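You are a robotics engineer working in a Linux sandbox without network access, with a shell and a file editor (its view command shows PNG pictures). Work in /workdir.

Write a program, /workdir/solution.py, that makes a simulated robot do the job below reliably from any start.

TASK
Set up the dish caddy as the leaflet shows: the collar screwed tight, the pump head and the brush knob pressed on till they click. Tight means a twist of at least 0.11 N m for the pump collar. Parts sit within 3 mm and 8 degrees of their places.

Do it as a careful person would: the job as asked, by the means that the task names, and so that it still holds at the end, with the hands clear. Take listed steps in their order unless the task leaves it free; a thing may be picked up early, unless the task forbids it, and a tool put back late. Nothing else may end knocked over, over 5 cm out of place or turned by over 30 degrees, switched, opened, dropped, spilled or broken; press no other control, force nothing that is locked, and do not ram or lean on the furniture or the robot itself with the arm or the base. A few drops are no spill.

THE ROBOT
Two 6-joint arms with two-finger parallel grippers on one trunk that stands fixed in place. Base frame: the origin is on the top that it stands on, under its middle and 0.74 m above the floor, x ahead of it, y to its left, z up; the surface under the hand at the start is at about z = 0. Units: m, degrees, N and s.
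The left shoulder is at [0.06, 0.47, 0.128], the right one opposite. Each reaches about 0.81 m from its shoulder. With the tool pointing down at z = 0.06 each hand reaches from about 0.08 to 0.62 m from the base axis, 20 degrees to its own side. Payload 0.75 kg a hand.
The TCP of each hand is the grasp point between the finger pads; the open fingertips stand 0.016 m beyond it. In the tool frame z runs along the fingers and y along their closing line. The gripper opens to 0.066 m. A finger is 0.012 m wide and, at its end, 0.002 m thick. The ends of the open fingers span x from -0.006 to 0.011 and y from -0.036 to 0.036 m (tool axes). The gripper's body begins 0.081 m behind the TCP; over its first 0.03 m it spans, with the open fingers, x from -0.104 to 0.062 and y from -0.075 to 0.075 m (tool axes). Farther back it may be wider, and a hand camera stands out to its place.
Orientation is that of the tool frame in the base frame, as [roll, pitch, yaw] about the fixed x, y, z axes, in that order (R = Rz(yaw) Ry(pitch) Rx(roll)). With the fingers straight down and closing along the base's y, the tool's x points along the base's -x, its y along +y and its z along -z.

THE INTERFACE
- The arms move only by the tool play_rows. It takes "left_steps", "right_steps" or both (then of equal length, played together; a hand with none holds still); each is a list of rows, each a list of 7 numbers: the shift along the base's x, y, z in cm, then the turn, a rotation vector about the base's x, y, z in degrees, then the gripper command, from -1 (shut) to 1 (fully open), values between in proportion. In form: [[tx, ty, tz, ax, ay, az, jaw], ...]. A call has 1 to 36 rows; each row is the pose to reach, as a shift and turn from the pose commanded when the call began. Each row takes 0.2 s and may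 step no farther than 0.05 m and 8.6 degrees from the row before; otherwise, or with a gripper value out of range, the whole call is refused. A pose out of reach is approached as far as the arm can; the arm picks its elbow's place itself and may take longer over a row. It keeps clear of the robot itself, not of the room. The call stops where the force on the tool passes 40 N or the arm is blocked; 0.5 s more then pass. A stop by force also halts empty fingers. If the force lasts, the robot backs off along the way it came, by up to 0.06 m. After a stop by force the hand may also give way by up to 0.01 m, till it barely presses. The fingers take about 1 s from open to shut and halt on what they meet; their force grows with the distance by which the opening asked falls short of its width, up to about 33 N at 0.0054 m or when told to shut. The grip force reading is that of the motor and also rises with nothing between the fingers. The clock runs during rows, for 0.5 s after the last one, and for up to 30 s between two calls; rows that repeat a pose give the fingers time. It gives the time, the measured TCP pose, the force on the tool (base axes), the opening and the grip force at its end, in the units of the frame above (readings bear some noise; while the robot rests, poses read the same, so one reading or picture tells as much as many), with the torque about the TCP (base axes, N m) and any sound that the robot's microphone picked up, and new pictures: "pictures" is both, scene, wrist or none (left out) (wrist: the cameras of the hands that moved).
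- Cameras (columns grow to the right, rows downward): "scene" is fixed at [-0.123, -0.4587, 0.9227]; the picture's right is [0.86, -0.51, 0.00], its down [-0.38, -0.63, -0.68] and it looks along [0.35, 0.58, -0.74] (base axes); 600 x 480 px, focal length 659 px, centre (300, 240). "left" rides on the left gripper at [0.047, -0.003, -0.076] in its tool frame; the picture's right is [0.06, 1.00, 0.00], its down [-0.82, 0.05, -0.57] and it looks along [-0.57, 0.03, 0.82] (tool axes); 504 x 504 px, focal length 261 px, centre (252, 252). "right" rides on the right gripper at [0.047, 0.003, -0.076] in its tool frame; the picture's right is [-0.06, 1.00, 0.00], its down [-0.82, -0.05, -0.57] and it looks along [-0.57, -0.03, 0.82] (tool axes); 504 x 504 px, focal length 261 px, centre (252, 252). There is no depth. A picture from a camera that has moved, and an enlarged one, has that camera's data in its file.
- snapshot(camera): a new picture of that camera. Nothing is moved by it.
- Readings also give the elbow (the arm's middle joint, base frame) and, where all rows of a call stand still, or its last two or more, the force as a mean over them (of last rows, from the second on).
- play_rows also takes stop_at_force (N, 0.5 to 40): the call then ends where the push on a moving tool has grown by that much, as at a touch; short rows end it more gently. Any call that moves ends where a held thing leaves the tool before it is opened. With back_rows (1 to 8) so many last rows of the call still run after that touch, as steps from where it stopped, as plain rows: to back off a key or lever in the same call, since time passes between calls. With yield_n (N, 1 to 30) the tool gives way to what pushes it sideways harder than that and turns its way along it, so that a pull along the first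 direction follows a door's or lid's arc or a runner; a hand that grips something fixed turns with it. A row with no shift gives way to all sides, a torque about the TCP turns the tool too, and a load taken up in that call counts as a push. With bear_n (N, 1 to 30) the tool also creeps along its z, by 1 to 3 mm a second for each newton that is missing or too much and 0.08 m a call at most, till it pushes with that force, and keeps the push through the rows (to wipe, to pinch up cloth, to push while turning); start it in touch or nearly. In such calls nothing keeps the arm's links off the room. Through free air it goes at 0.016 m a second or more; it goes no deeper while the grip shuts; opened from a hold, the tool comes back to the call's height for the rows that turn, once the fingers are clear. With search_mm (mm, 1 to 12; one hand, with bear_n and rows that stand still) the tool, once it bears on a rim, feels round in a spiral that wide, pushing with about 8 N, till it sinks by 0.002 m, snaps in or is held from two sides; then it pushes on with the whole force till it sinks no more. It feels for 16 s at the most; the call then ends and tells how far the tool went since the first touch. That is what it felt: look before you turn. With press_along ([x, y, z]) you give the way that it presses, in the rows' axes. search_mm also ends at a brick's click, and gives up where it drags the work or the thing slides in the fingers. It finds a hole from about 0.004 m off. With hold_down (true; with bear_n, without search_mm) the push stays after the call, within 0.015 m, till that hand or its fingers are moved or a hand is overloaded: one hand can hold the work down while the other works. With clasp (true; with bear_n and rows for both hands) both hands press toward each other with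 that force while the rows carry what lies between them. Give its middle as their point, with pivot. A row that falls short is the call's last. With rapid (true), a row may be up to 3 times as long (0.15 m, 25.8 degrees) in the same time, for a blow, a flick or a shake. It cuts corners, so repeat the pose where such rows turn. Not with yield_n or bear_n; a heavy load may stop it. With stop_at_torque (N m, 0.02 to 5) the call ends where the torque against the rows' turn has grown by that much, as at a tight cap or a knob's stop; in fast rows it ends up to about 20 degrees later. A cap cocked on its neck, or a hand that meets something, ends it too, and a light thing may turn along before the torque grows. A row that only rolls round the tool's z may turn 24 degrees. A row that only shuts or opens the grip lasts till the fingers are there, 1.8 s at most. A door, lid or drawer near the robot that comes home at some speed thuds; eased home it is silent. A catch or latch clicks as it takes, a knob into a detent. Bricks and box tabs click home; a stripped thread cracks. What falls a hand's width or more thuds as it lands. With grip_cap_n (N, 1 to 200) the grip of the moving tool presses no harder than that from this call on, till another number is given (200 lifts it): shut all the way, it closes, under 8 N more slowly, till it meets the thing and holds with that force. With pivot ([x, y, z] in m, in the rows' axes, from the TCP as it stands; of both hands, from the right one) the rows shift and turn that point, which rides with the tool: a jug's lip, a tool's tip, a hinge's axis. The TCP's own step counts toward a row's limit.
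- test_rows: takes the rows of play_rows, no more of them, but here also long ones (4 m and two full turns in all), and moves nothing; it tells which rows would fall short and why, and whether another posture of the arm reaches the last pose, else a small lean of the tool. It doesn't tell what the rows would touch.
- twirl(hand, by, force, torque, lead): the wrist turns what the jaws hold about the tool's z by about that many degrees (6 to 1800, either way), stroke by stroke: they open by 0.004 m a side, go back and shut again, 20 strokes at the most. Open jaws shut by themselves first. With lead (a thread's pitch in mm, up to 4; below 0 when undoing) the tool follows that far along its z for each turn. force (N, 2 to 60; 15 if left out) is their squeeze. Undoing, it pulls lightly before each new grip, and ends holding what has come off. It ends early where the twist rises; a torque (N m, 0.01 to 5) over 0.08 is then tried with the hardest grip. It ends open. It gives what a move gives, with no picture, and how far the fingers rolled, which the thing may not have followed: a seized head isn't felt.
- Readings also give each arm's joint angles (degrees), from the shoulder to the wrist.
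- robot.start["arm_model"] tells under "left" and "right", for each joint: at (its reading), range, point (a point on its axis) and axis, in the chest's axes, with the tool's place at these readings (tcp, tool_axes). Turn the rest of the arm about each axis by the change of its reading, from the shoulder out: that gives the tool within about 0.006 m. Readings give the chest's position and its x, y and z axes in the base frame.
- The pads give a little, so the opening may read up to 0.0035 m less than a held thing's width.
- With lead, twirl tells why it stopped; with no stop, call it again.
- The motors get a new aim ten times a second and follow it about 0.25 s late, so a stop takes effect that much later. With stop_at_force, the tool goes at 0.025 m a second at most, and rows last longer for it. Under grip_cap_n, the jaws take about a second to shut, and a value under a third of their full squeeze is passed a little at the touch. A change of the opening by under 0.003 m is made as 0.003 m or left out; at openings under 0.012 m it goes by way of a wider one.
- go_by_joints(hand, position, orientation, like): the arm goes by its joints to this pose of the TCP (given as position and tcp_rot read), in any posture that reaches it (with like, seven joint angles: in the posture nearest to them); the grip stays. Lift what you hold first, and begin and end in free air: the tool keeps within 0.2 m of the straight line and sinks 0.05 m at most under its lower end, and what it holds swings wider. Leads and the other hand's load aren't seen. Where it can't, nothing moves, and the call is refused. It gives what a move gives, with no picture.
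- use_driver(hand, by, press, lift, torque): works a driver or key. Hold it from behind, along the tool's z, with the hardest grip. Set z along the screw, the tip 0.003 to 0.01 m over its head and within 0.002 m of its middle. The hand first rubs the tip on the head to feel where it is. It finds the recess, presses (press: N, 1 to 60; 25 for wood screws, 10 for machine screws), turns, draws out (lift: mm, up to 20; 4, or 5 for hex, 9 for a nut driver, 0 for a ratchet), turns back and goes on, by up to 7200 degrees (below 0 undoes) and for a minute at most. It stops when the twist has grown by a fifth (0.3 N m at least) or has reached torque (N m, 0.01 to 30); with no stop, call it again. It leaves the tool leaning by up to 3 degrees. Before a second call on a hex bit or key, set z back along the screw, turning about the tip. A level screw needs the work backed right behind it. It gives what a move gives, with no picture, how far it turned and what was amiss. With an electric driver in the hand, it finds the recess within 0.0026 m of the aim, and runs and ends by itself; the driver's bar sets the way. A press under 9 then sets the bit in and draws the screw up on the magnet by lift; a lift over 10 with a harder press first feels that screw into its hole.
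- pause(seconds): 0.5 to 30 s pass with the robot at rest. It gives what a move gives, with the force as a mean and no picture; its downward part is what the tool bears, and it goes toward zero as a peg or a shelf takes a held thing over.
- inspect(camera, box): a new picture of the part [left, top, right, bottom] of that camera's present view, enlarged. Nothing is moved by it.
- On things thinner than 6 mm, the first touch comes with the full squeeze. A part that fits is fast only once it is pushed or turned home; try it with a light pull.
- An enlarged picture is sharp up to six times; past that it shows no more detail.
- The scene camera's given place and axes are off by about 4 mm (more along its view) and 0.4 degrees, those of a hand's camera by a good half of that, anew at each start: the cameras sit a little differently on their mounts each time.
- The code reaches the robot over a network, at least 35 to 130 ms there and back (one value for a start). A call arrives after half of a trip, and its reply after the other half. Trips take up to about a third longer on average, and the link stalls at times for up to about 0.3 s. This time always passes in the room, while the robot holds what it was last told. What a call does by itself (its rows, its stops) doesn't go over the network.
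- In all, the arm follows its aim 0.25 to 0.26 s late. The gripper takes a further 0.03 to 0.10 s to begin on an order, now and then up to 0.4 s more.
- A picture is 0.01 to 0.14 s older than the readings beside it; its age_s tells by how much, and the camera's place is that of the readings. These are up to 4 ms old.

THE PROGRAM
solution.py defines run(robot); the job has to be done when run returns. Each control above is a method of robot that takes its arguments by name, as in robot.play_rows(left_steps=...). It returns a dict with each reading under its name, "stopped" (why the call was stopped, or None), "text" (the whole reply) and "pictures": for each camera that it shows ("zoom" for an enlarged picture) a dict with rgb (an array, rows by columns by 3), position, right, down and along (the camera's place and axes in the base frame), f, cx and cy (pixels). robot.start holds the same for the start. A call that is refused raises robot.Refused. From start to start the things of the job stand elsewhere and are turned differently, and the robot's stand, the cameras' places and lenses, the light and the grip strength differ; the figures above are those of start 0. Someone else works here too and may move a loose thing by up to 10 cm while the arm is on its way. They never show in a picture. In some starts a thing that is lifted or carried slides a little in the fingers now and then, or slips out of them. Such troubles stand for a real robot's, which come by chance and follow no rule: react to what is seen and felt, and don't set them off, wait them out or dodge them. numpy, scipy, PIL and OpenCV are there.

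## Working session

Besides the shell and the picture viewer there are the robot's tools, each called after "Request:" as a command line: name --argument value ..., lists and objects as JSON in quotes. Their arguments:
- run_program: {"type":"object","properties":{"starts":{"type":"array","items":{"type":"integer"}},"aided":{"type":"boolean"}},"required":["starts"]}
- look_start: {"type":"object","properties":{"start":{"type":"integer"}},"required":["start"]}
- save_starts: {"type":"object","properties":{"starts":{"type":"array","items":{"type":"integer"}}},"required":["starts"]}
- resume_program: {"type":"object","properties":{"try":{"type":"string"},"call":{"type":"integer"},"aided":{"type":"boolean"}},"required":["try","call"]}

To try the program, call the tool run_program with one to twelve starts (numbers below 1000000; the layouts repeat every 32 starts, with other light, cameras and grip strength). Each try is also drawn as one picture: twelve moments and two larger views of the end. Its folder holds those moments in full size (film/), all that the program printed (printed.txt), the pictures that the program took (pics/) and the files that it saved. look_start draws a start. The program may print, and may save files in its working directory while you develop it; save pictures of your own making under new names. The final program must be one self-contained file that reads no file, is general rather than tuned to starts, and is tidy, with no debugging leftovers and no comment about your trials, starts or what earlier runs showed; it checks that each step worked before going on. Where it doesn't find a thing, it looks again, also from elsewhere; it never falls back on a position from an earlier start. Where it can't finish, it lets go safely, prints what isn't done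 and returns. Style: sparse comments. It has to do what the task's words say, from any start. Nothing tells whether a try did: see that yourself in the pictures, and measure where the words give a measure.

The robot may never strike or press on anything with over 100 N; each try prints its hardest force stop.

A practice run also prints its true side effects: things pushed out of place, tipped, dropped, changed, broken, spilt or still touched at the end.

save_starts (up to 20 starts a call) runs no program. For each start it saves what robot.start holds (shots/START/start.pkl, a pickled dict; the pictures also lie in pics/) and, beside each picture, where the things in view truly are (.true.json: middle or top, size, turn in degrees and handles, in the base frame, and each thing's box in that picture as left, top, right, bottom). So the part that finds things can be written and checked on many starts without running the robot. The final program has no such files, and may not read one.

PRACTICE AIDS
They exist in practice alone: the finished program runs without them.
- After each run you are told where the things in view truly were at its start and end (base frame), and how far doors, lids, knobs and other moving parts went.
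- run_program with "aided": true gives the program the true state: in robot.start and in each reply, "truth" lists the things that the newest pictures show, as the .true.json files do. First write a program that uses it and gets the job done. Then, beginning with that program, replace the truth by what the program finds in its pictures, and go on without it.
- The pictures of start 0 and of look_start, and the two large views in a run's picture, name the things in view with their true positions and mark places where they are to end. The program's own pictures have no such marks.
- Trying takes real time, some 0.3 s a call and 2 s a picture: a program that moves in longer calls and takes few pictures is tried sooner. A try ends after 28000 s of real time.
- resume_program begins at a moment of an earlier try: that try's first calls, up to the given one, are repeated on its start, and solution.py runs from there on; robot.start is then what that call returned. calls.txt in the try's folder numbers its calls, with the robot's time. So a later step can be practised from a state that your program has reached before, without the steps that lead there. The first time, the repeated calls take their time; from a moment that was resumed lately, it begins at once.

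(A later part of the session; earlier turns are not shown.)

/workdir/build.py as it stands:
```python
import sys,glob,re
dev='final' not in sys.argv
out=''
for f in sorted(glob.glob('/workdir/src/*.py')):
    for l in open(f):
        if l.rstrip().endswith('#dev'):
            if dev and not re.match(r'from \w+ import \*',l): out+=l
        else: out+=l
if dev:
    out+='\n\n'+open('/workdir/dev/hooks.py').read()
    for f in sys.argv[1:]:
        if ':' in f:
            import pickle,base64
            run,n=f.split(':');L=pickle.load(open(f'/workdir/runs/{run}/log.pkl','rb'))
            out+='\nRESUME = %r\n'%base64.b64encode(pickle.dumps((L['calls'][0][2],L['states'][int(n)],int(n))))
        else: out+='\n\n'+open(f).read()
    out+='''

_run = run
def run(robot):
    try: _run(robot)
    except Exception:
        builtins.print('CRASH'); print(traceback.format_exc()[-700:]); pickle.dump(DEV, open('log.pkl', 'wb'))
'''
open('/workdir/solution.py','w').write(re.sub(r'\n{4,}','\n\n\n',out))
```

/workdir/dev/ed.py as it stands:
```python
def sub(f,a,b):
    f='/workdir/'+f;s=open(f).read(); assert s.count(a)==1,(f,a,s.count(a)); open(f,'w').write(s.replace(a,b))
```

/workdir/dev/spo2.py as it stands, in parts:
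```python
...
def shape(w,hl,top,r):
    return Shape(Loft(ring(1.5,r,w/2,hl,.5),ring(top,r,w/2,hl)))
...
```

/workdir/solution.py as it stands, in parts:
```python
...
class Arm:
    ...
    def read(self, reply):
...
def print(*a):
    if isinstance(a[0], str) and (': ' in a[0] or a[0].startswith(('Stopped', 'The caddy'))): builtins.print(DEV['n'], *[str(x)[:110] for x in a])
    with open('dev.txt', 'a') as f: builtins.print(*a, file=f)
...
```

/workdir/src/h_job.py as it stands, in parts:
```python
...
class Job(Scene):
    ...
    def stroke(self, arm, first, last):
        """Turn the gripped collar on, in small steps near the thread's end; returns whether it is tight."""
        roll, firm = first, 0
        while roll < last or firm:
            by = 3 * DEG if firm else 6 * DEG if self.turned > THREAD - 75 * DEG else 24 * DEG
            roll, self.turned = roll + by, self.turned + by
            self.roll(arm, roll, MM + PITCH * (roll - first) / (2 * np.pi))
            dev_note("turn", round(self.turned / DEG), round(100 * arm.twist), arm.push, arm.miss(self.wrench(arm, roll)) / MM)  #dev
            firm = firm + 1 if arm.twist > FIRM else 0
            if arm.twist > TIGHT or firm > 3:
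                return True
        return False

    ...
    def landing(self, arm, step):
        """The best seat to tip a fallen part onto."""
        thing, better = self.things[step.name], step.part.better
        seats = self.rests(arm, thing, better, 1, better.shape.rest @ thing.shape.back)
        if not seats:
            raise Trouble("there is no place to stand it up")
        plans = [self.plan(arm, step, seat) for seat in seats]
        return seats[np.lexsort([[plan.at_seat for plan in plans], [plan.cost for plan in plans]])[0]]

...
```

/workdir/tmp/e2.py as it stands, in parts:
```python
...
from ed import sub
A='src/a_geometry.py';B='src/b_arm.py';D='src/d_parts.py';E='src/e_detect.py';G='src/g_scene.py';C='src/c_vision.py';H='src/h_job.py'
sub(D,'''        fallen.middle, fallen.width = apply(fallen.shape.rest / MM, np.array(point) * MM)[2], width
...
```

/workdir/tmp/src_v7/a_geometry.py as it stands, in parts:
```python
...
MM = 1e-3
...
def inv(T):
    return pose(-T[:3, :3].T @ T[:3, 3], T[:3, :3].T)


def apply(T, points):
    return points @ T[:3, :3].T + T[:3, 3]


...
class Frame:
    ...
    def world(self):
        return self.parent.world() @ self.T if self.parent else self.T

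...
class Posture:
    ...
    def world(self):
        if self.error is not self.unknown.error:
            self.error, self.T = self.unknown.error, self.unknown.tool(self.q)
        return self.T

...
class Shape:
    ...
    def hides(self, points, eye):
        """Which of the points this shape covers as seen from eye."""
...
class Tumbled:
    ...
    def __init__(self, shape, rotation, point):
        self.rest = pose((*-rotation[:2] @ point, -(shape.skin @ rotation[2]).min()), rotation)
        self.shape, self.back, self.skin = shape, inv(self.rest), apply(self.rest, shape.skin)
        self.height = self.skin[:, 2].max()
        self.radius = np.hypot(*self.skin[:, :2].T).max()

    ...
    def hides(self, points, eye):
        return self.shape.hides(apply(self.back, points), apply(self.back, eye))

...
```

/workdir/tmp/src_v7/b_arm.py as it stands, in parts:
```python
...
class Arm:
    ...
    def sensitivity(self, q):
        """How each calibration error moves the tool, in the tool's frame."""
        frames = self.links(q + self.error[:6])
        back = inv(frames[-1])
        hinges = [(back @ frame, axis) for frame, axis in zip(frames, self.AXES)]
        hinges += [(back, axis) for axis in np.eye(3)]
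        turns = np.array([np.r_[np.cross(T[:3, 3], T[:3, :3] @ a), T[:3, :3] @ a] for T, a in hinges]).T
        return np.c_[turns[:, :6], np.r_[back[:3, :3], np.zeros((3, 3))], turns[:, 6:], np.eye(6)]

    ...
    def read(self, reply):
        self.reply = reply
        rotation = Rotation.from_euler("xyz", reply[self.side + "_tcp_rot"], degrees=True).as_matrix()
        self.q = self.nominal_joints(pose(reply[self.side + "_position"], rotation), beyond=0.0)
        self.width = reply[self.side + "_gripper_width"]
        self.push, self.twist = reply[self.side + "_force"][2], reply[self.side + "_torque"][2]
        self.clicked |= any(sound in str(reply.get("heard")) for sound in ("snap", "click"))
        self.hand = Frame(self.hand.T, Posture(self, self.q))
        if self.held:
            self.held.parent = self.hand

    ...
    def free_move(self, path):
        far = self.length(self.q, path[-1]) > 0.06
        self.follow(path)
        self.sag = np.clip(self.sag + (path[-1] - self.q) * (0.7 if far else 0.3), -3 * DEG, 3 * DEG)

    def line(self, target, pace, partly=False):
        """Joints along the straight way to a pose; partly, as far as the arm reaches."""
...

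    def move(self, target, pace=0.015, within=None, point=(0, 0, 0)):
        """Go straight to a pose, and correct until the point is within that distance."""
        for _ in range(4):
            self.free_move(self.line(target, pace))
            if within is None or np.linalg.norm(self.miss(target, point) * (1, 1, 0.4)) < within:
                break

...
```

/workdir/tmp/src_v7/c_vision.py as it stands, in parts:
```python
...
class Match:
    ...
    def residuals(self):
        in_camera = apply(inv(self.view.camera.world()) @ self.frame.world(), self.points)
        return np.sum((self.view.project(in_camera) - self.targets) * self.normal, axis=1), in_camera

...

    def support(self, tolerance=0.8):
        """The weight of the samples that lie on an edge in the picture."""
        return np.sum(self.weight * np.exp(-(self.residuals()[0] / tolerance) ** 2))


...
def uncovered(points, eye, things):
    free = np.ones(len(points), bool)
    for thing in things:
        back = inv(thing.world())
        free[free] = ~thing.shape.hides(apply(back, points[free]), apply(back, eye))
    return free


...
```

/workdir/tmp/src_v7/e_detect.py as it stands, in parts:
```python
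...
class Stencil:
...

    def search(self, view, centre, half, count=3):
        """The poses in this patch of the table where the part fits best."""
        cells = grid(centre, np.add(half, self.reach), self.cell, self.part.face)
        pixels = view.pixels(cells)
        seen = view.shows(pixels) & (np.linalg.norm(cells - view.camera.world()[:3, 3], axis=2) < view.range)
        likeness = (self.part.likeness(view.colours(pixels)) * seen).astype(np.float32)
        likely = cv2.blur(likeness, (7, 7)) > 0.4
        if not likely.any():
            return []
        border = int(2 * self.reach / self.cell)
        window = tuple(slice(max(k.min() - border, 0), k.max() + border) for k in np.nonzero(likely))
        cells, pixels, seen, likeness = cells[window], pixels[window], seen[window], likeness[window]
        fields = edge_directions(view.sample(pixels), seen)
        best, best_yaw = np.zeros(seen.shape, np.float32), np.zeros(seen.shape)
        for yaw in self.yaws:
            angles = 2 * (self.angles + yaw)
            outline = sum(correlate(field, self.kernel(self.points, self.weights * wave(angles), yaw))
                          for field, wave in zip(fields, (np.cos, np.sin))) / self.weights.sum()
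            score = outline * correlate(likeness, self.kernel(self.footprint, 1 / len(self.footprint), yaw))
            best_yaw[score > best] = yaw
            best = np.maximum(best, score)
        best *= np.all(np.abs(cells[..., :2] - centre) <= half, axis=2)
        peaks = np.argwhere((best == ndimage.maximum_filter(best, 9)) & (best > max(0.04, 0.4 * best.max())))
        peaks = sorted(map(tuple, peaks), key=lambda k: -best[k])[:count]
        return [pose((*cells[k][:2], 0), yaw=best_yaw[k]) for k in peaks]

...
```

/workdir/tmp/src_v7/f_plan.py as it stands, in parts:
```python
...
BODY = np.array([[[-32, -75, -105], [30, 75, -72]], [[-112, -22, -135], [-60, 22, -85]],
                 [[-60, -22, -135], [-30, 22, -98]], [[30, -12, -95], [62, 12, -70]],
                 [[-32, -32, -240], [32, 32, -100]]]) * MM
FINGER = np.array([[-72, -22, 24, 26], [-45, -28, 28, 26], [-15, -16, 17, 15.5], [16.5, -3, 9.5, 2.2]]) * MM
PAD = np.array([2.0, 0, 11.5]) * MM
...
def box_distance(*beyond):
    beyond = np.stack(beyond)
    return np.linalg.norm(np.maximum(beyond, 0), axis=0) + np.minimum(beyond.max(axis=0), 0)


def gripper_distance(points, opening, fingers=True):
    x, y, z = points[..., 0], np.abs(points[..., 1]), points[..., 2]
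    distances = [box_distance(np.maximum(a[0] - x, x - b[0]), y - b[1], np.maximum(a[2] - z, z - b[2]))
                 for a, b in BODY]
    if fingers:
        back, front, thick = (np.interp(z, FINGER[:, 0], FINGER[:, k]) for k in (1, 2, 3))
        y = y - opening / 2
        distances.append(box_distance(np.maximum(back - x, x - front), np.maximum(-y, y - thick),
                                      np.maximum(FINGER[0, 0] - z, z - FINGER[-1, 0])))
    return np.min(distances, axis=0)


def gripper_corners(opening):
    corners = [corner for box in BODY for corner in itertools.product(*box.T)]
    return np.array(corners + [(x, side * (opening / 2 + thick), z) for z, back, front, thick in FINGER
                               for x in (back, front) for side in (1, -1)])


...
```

View /workdir/tmp/m.png

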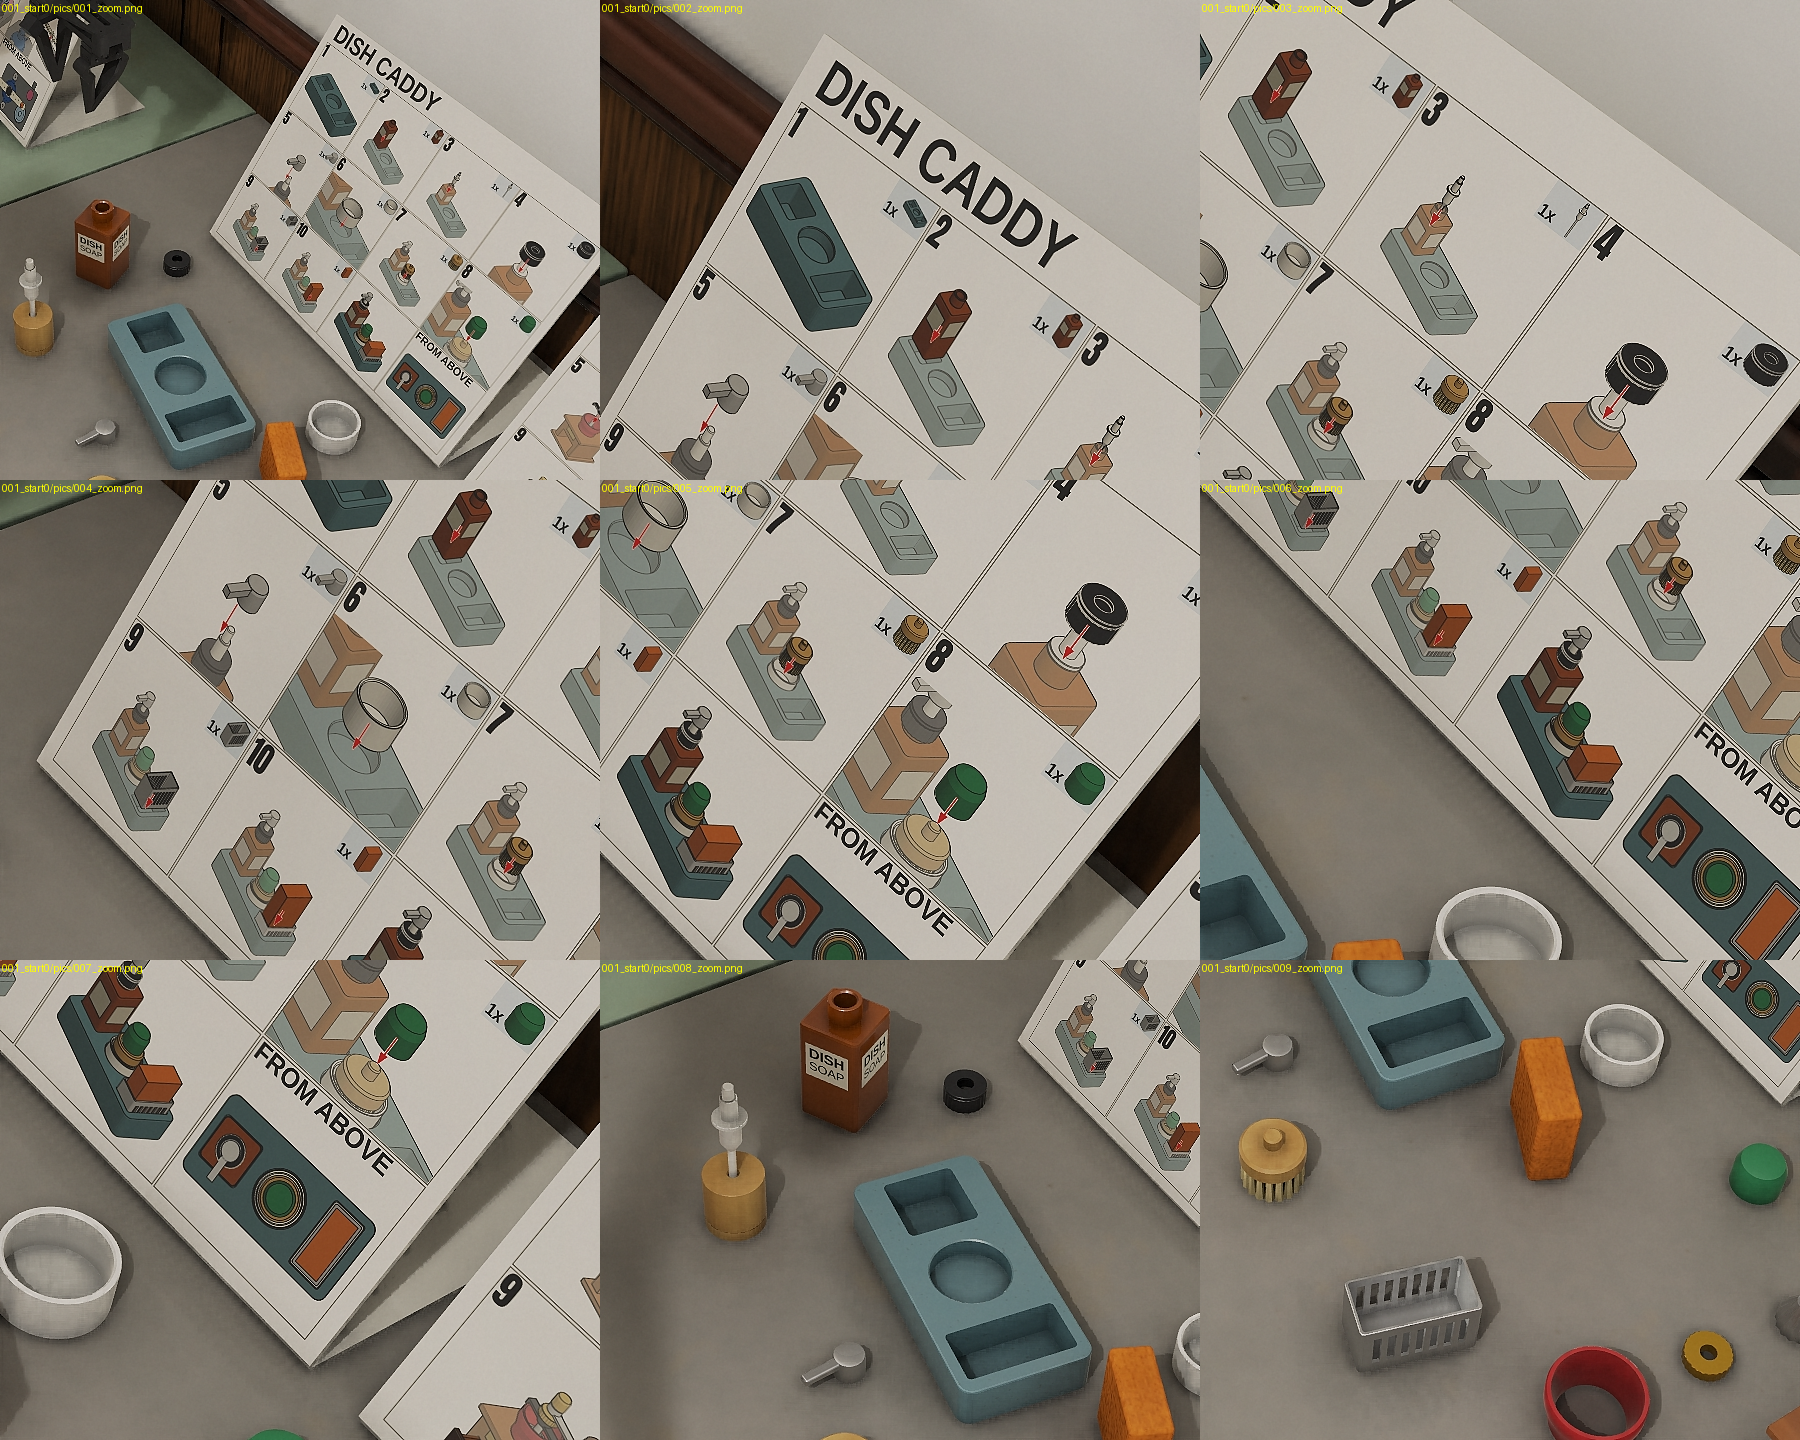

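```bash
cd /workdir; python3 build.py final && python3 -c "import solution; print('ok')"; wc solution.py; grep -n "dev\|DEV\|pickle\|open(" solution.py | grep -v deviation; awk 'length>120{print FILENAME": "FNR": "length}' solution.py; grep -n "#" solution.py | grep -v "^[0-9]*:# ---"; python3 - <<'E'
import ast,re,collections
s=open('solution.py').read();t=ast.parse(s)
names=collections.Counter(re.findall(r'[A-Za-z_]\w*',s))
defs=set()
for n in ast.walk(t):
    if isinstance(n,(ast.FunctionDef,ast.ClassDef)): defs.add(n.name)
    if isinstance(n,ast.Name) and isinstance(n.ctx,ast.Store): defs.add(n.id)
    if isinstance(n,ast.Attribute) and isinstance(n.ctx,ast.Store): defs.add(n.attr)
    if isinstance(n,ast.arg): defs.add(n.arg)
print('once:',[d for d in defs if names[d]==1])
loads={n.attr for n in ast.walk(t) if isinstance(n,ast.Attribute) and isinstance(n.ctx,ast.Load)}
print('attr never read:',{n.attr for n in ast.walk(t) if isinstance(n,ast.Attribute) and isinstance(n.ctx,ast.Store)}-loads)
for f in ast.walk(t):
    if isinstance(f,ast.FunctionDef):
        st={n.id for n in ast.walk(f) if isinstance(n,ast.Name) and isinstance(n.ctx,ast.Store)}|{a.arg for a in f.args.args}
        ld={n.id for n in ast.walk(f) if isinstance(n,ast.Name) and isinstance(n.ctx,ast.Load)}
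        u=st-ld-{'_','self'}
        if u: print(f.name,u)
        # defaults never overridden
        if f.args.defaults:
            for a,i in zip(f.args.args[-len(f.args.defaults):],range(len(f.args.args)-len(f.args.defaults),99)):
                meth=f.args.args[0].arg=='self'; used=False
                for c in ast.walk(t):
                    if isinstance(c,ast.Call):
                        nm=getattr(c.func,'attr',getattr(c.func,'id',None))
                        if nm==f.name or (f.name=='__init__' and nm and nm[0].isupper()):
                            if len(c.args)>i-meth or any(k.arg==a.arg for k in c.keywords) or any(isinstance(x,ast.Starred) for x in c.args): used=True
                if not used: print('default never overridden',f.name,a.arg)
E
```

```text
ok
 1992 10879 92544 solution.py
778:PARTS["pump"].poses.clear()  # it stands only in its holder
916:STRIP, CLUTTER = (-0.1, 0.6), 0.105  # beside this strip of y stand other jobs' things, up to that height
1392:FIRM, TIGHT = 0.17, 0.27  # readings in N m, which include the wrist's own friction
once: []
attr never read: set()
default never overridden gripper_distance fingers
default never overridden move pace
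default never overridden support tolerance
default never overridden search count
```

```bash
cd /workdir/dev; python3 - <<'E'
from ed import sub
sub('src/f_plan.py','''def gripper_distance(points, opening, fingers=True):
    x, y, z = points[..., 0], np.abs(points[..., 1]), points[..., 2]
    distances = [box_distance(np.maximum(a[0] - x, x - b[0]), y - b[1], np.maximum(a[2] - z, z - b[2]))
                 for a, b in BODY]
    if fingers:
        back, front, thick = (np.interp(z, FINGER[:, 0], FINGER[:, k]) for k in (1, 2, 3))
        y = y - opening / 2
        distances.append(box_distance(np.maximum(back - x, x - front), np.maximum(-y, y - thick),
                                      np.maximum(FINGER[0, 0] - z, z - FINGER[-1, 0])))
    return np.min(distances, axis=0)
''','''def gripper_distance(points, opening):
    x, y, z = points[..., 0], np.abs(points[..., 1]), points[..., 2]
    body = [box_distance(np.maximum(a[0] - x, x - b[0]), y - b[1], np.maximum(a[2] - z, z - b[2])) for a, b in BODY]
    rear, front, thick = (np.interp(z, FINGER[:, 0], FINGER[:, k]) for k in (1, 2, 3))
    finger = box_distance(np.maximum(rear - x, x - front), np.maximum(opening / 2 - y, y - opening / 2 - thick),
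                          np.maximum(FINGER[0, 0] - z, z - FINGER[-1, 0]))
    return np.min(body + [finger], axis=0)
''')
sub('src/f_plan.py','''for z, back, front, thick in FINGER
                               for x in (back, front)''','''for z, rear, front, thick in FINGER
                               for x in (rear, front)''')
sub('src/f_plan.py','''FINGER = np.array([[-72, -22, 24, 26], [-45, -28, 28, 26], [-15, -16, 17, 15.5], [16.5, -3, 9.5, 2.2]]) * MM''',
'''# z, least x, greatest x and thickness
FINGER = np.array([[-72, -22, 24, 26], [-45, -28, 28, 26], [-15, -16, 17, 15.5], [16.5, -3, 9.5, 2.2]]) * MM''')
sub('src/b_arm.py','''    def move(self, target, pace=0.015, within=None, point=(0, 0, 0)):''','''    def move(self, target, within, point=(0, 0, 0)):''')
sub('src/b_arm.py','''            self.free_move(self.line(target, pace))
            if within is None or np.linalg.norm(''','''            self.free_move(self.line(target, 0.015))
            if np.linalg.norm(''')
sub('src/b_arm.py','''        back = inv(frames[-1])
        hinges = [(back @ frame, axis) for frame, axis in zip(frames, self.AXES)]
        hinges += [(back, axis) for axis in np.eye(3)]''','''        base = inv(frames[-1])
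        hinges = [(base @ frame, axis) for frame, axis in zip(frames, self.AXES)]
        hinges += [(base, axis) for axis in np.eye(3)]''')
sub('src/b_arm.py','np.r_[back[:3, :3], np.zeros','np.r_[base[:3, :3], np.zeros')
sub('src/b_arm.py','self.push, self.twist = reply','self.push, self.torque = reply')
sub('src/c_vision.py','''    def support(self, tolerance=0.8):''','''    def support(self):''')
sub('src/c_vision.py','self.residuals()[0] / tolerance','self.residuals()[0] / 0.8')
sub('src/c_vision.py','''        back = inv(thing.world())
        free[free] = ~thing.shape.hides(apply(back, points[free]), apply(back, eye))''','''        local = inv(thing.world())
        free[free] = ~thing.shape.hides(apply(local, points[free]), apply(local, eye))''')
sub('src/e_detect.py','def search(self, view, centre, half, count=3):','def search(self, view, centre, half):')
sub('src/e_detect.py','[:count]','[:3]')
E
cd ..; sed -i 's/arm\.twist/arm.torque/g' src/h_job.py; sed -i 's/self\.back/self.upright/g' src/a_geometry.py; sed -i 's/shape\.back/shape.upright/' src/h_job.py; grep -n "arm.move(\|upright\|torque" src/*.py | grep -v "#dev"; grep -ln "\.back\b\|\.twist\b" dev/*.py
```

```text
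src/a_geometry.py:244:        self.shape, self.upright, self.skin = shape, inv(self.rest), apply(self.rest, shape.skin)
src/a_geometry.py:249:        return self.shape.distance(apply(self.upright, points))
src/a_geometry.py:252:        return self.shape.hides(apply(self.upright, points), apply(self.upright, eye))
src/a_geometry.py:255:        edges = self.shape.edges(apply(self.upright, eye))
src/b_arm.py:89:        self.push, self.torque = reply[self.side + "_force"][2], reply[self.side + "_torque"][2]
src/h_job.py:218:        arm.move(back(target, step.hover - 0.02), within=1.5 * MM)
src/h_job.py:219:        arm.move(target, within=MM)
src/h_job.py:293:            arm.move(target, within=0.6 * MM, point=foot)
src/h_job.py:362:        arm.move(up(target, 0.005), within=0.8 * MM)
src/h_job.py:466:            firm = firm + 1 if arm.torque > FIRM else 0
src/h_job.py:467:            if arm.torque > TIGHT or firm > 3:
src/h_job.py:479:            arm.move(self.wrench(arm, first), within=0.6 * MM)
src/h_job.py:513:        seats = self.rests(arm, thing, better, 1, better.shape.rest @ thing.shape.upright)
src/h_job.py:543:        """Find a dropped part and tip it upright; it may have lain the other way round, so check that too."""
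dev/x.py
dev/x_col.py
```

```bash
cd /workdir; python3 build.py final && python3 -c "import solution; print('ok')"; awk 'length>120{print FILENAME": "FNR": "length}' solution.py; rm -rf tmp/src_v7; cp -r src tmp/src_v7; md5sum solution.py
```

```text
ok
1256cc5ee8741762eb177988535cf1b3  solution.py
```

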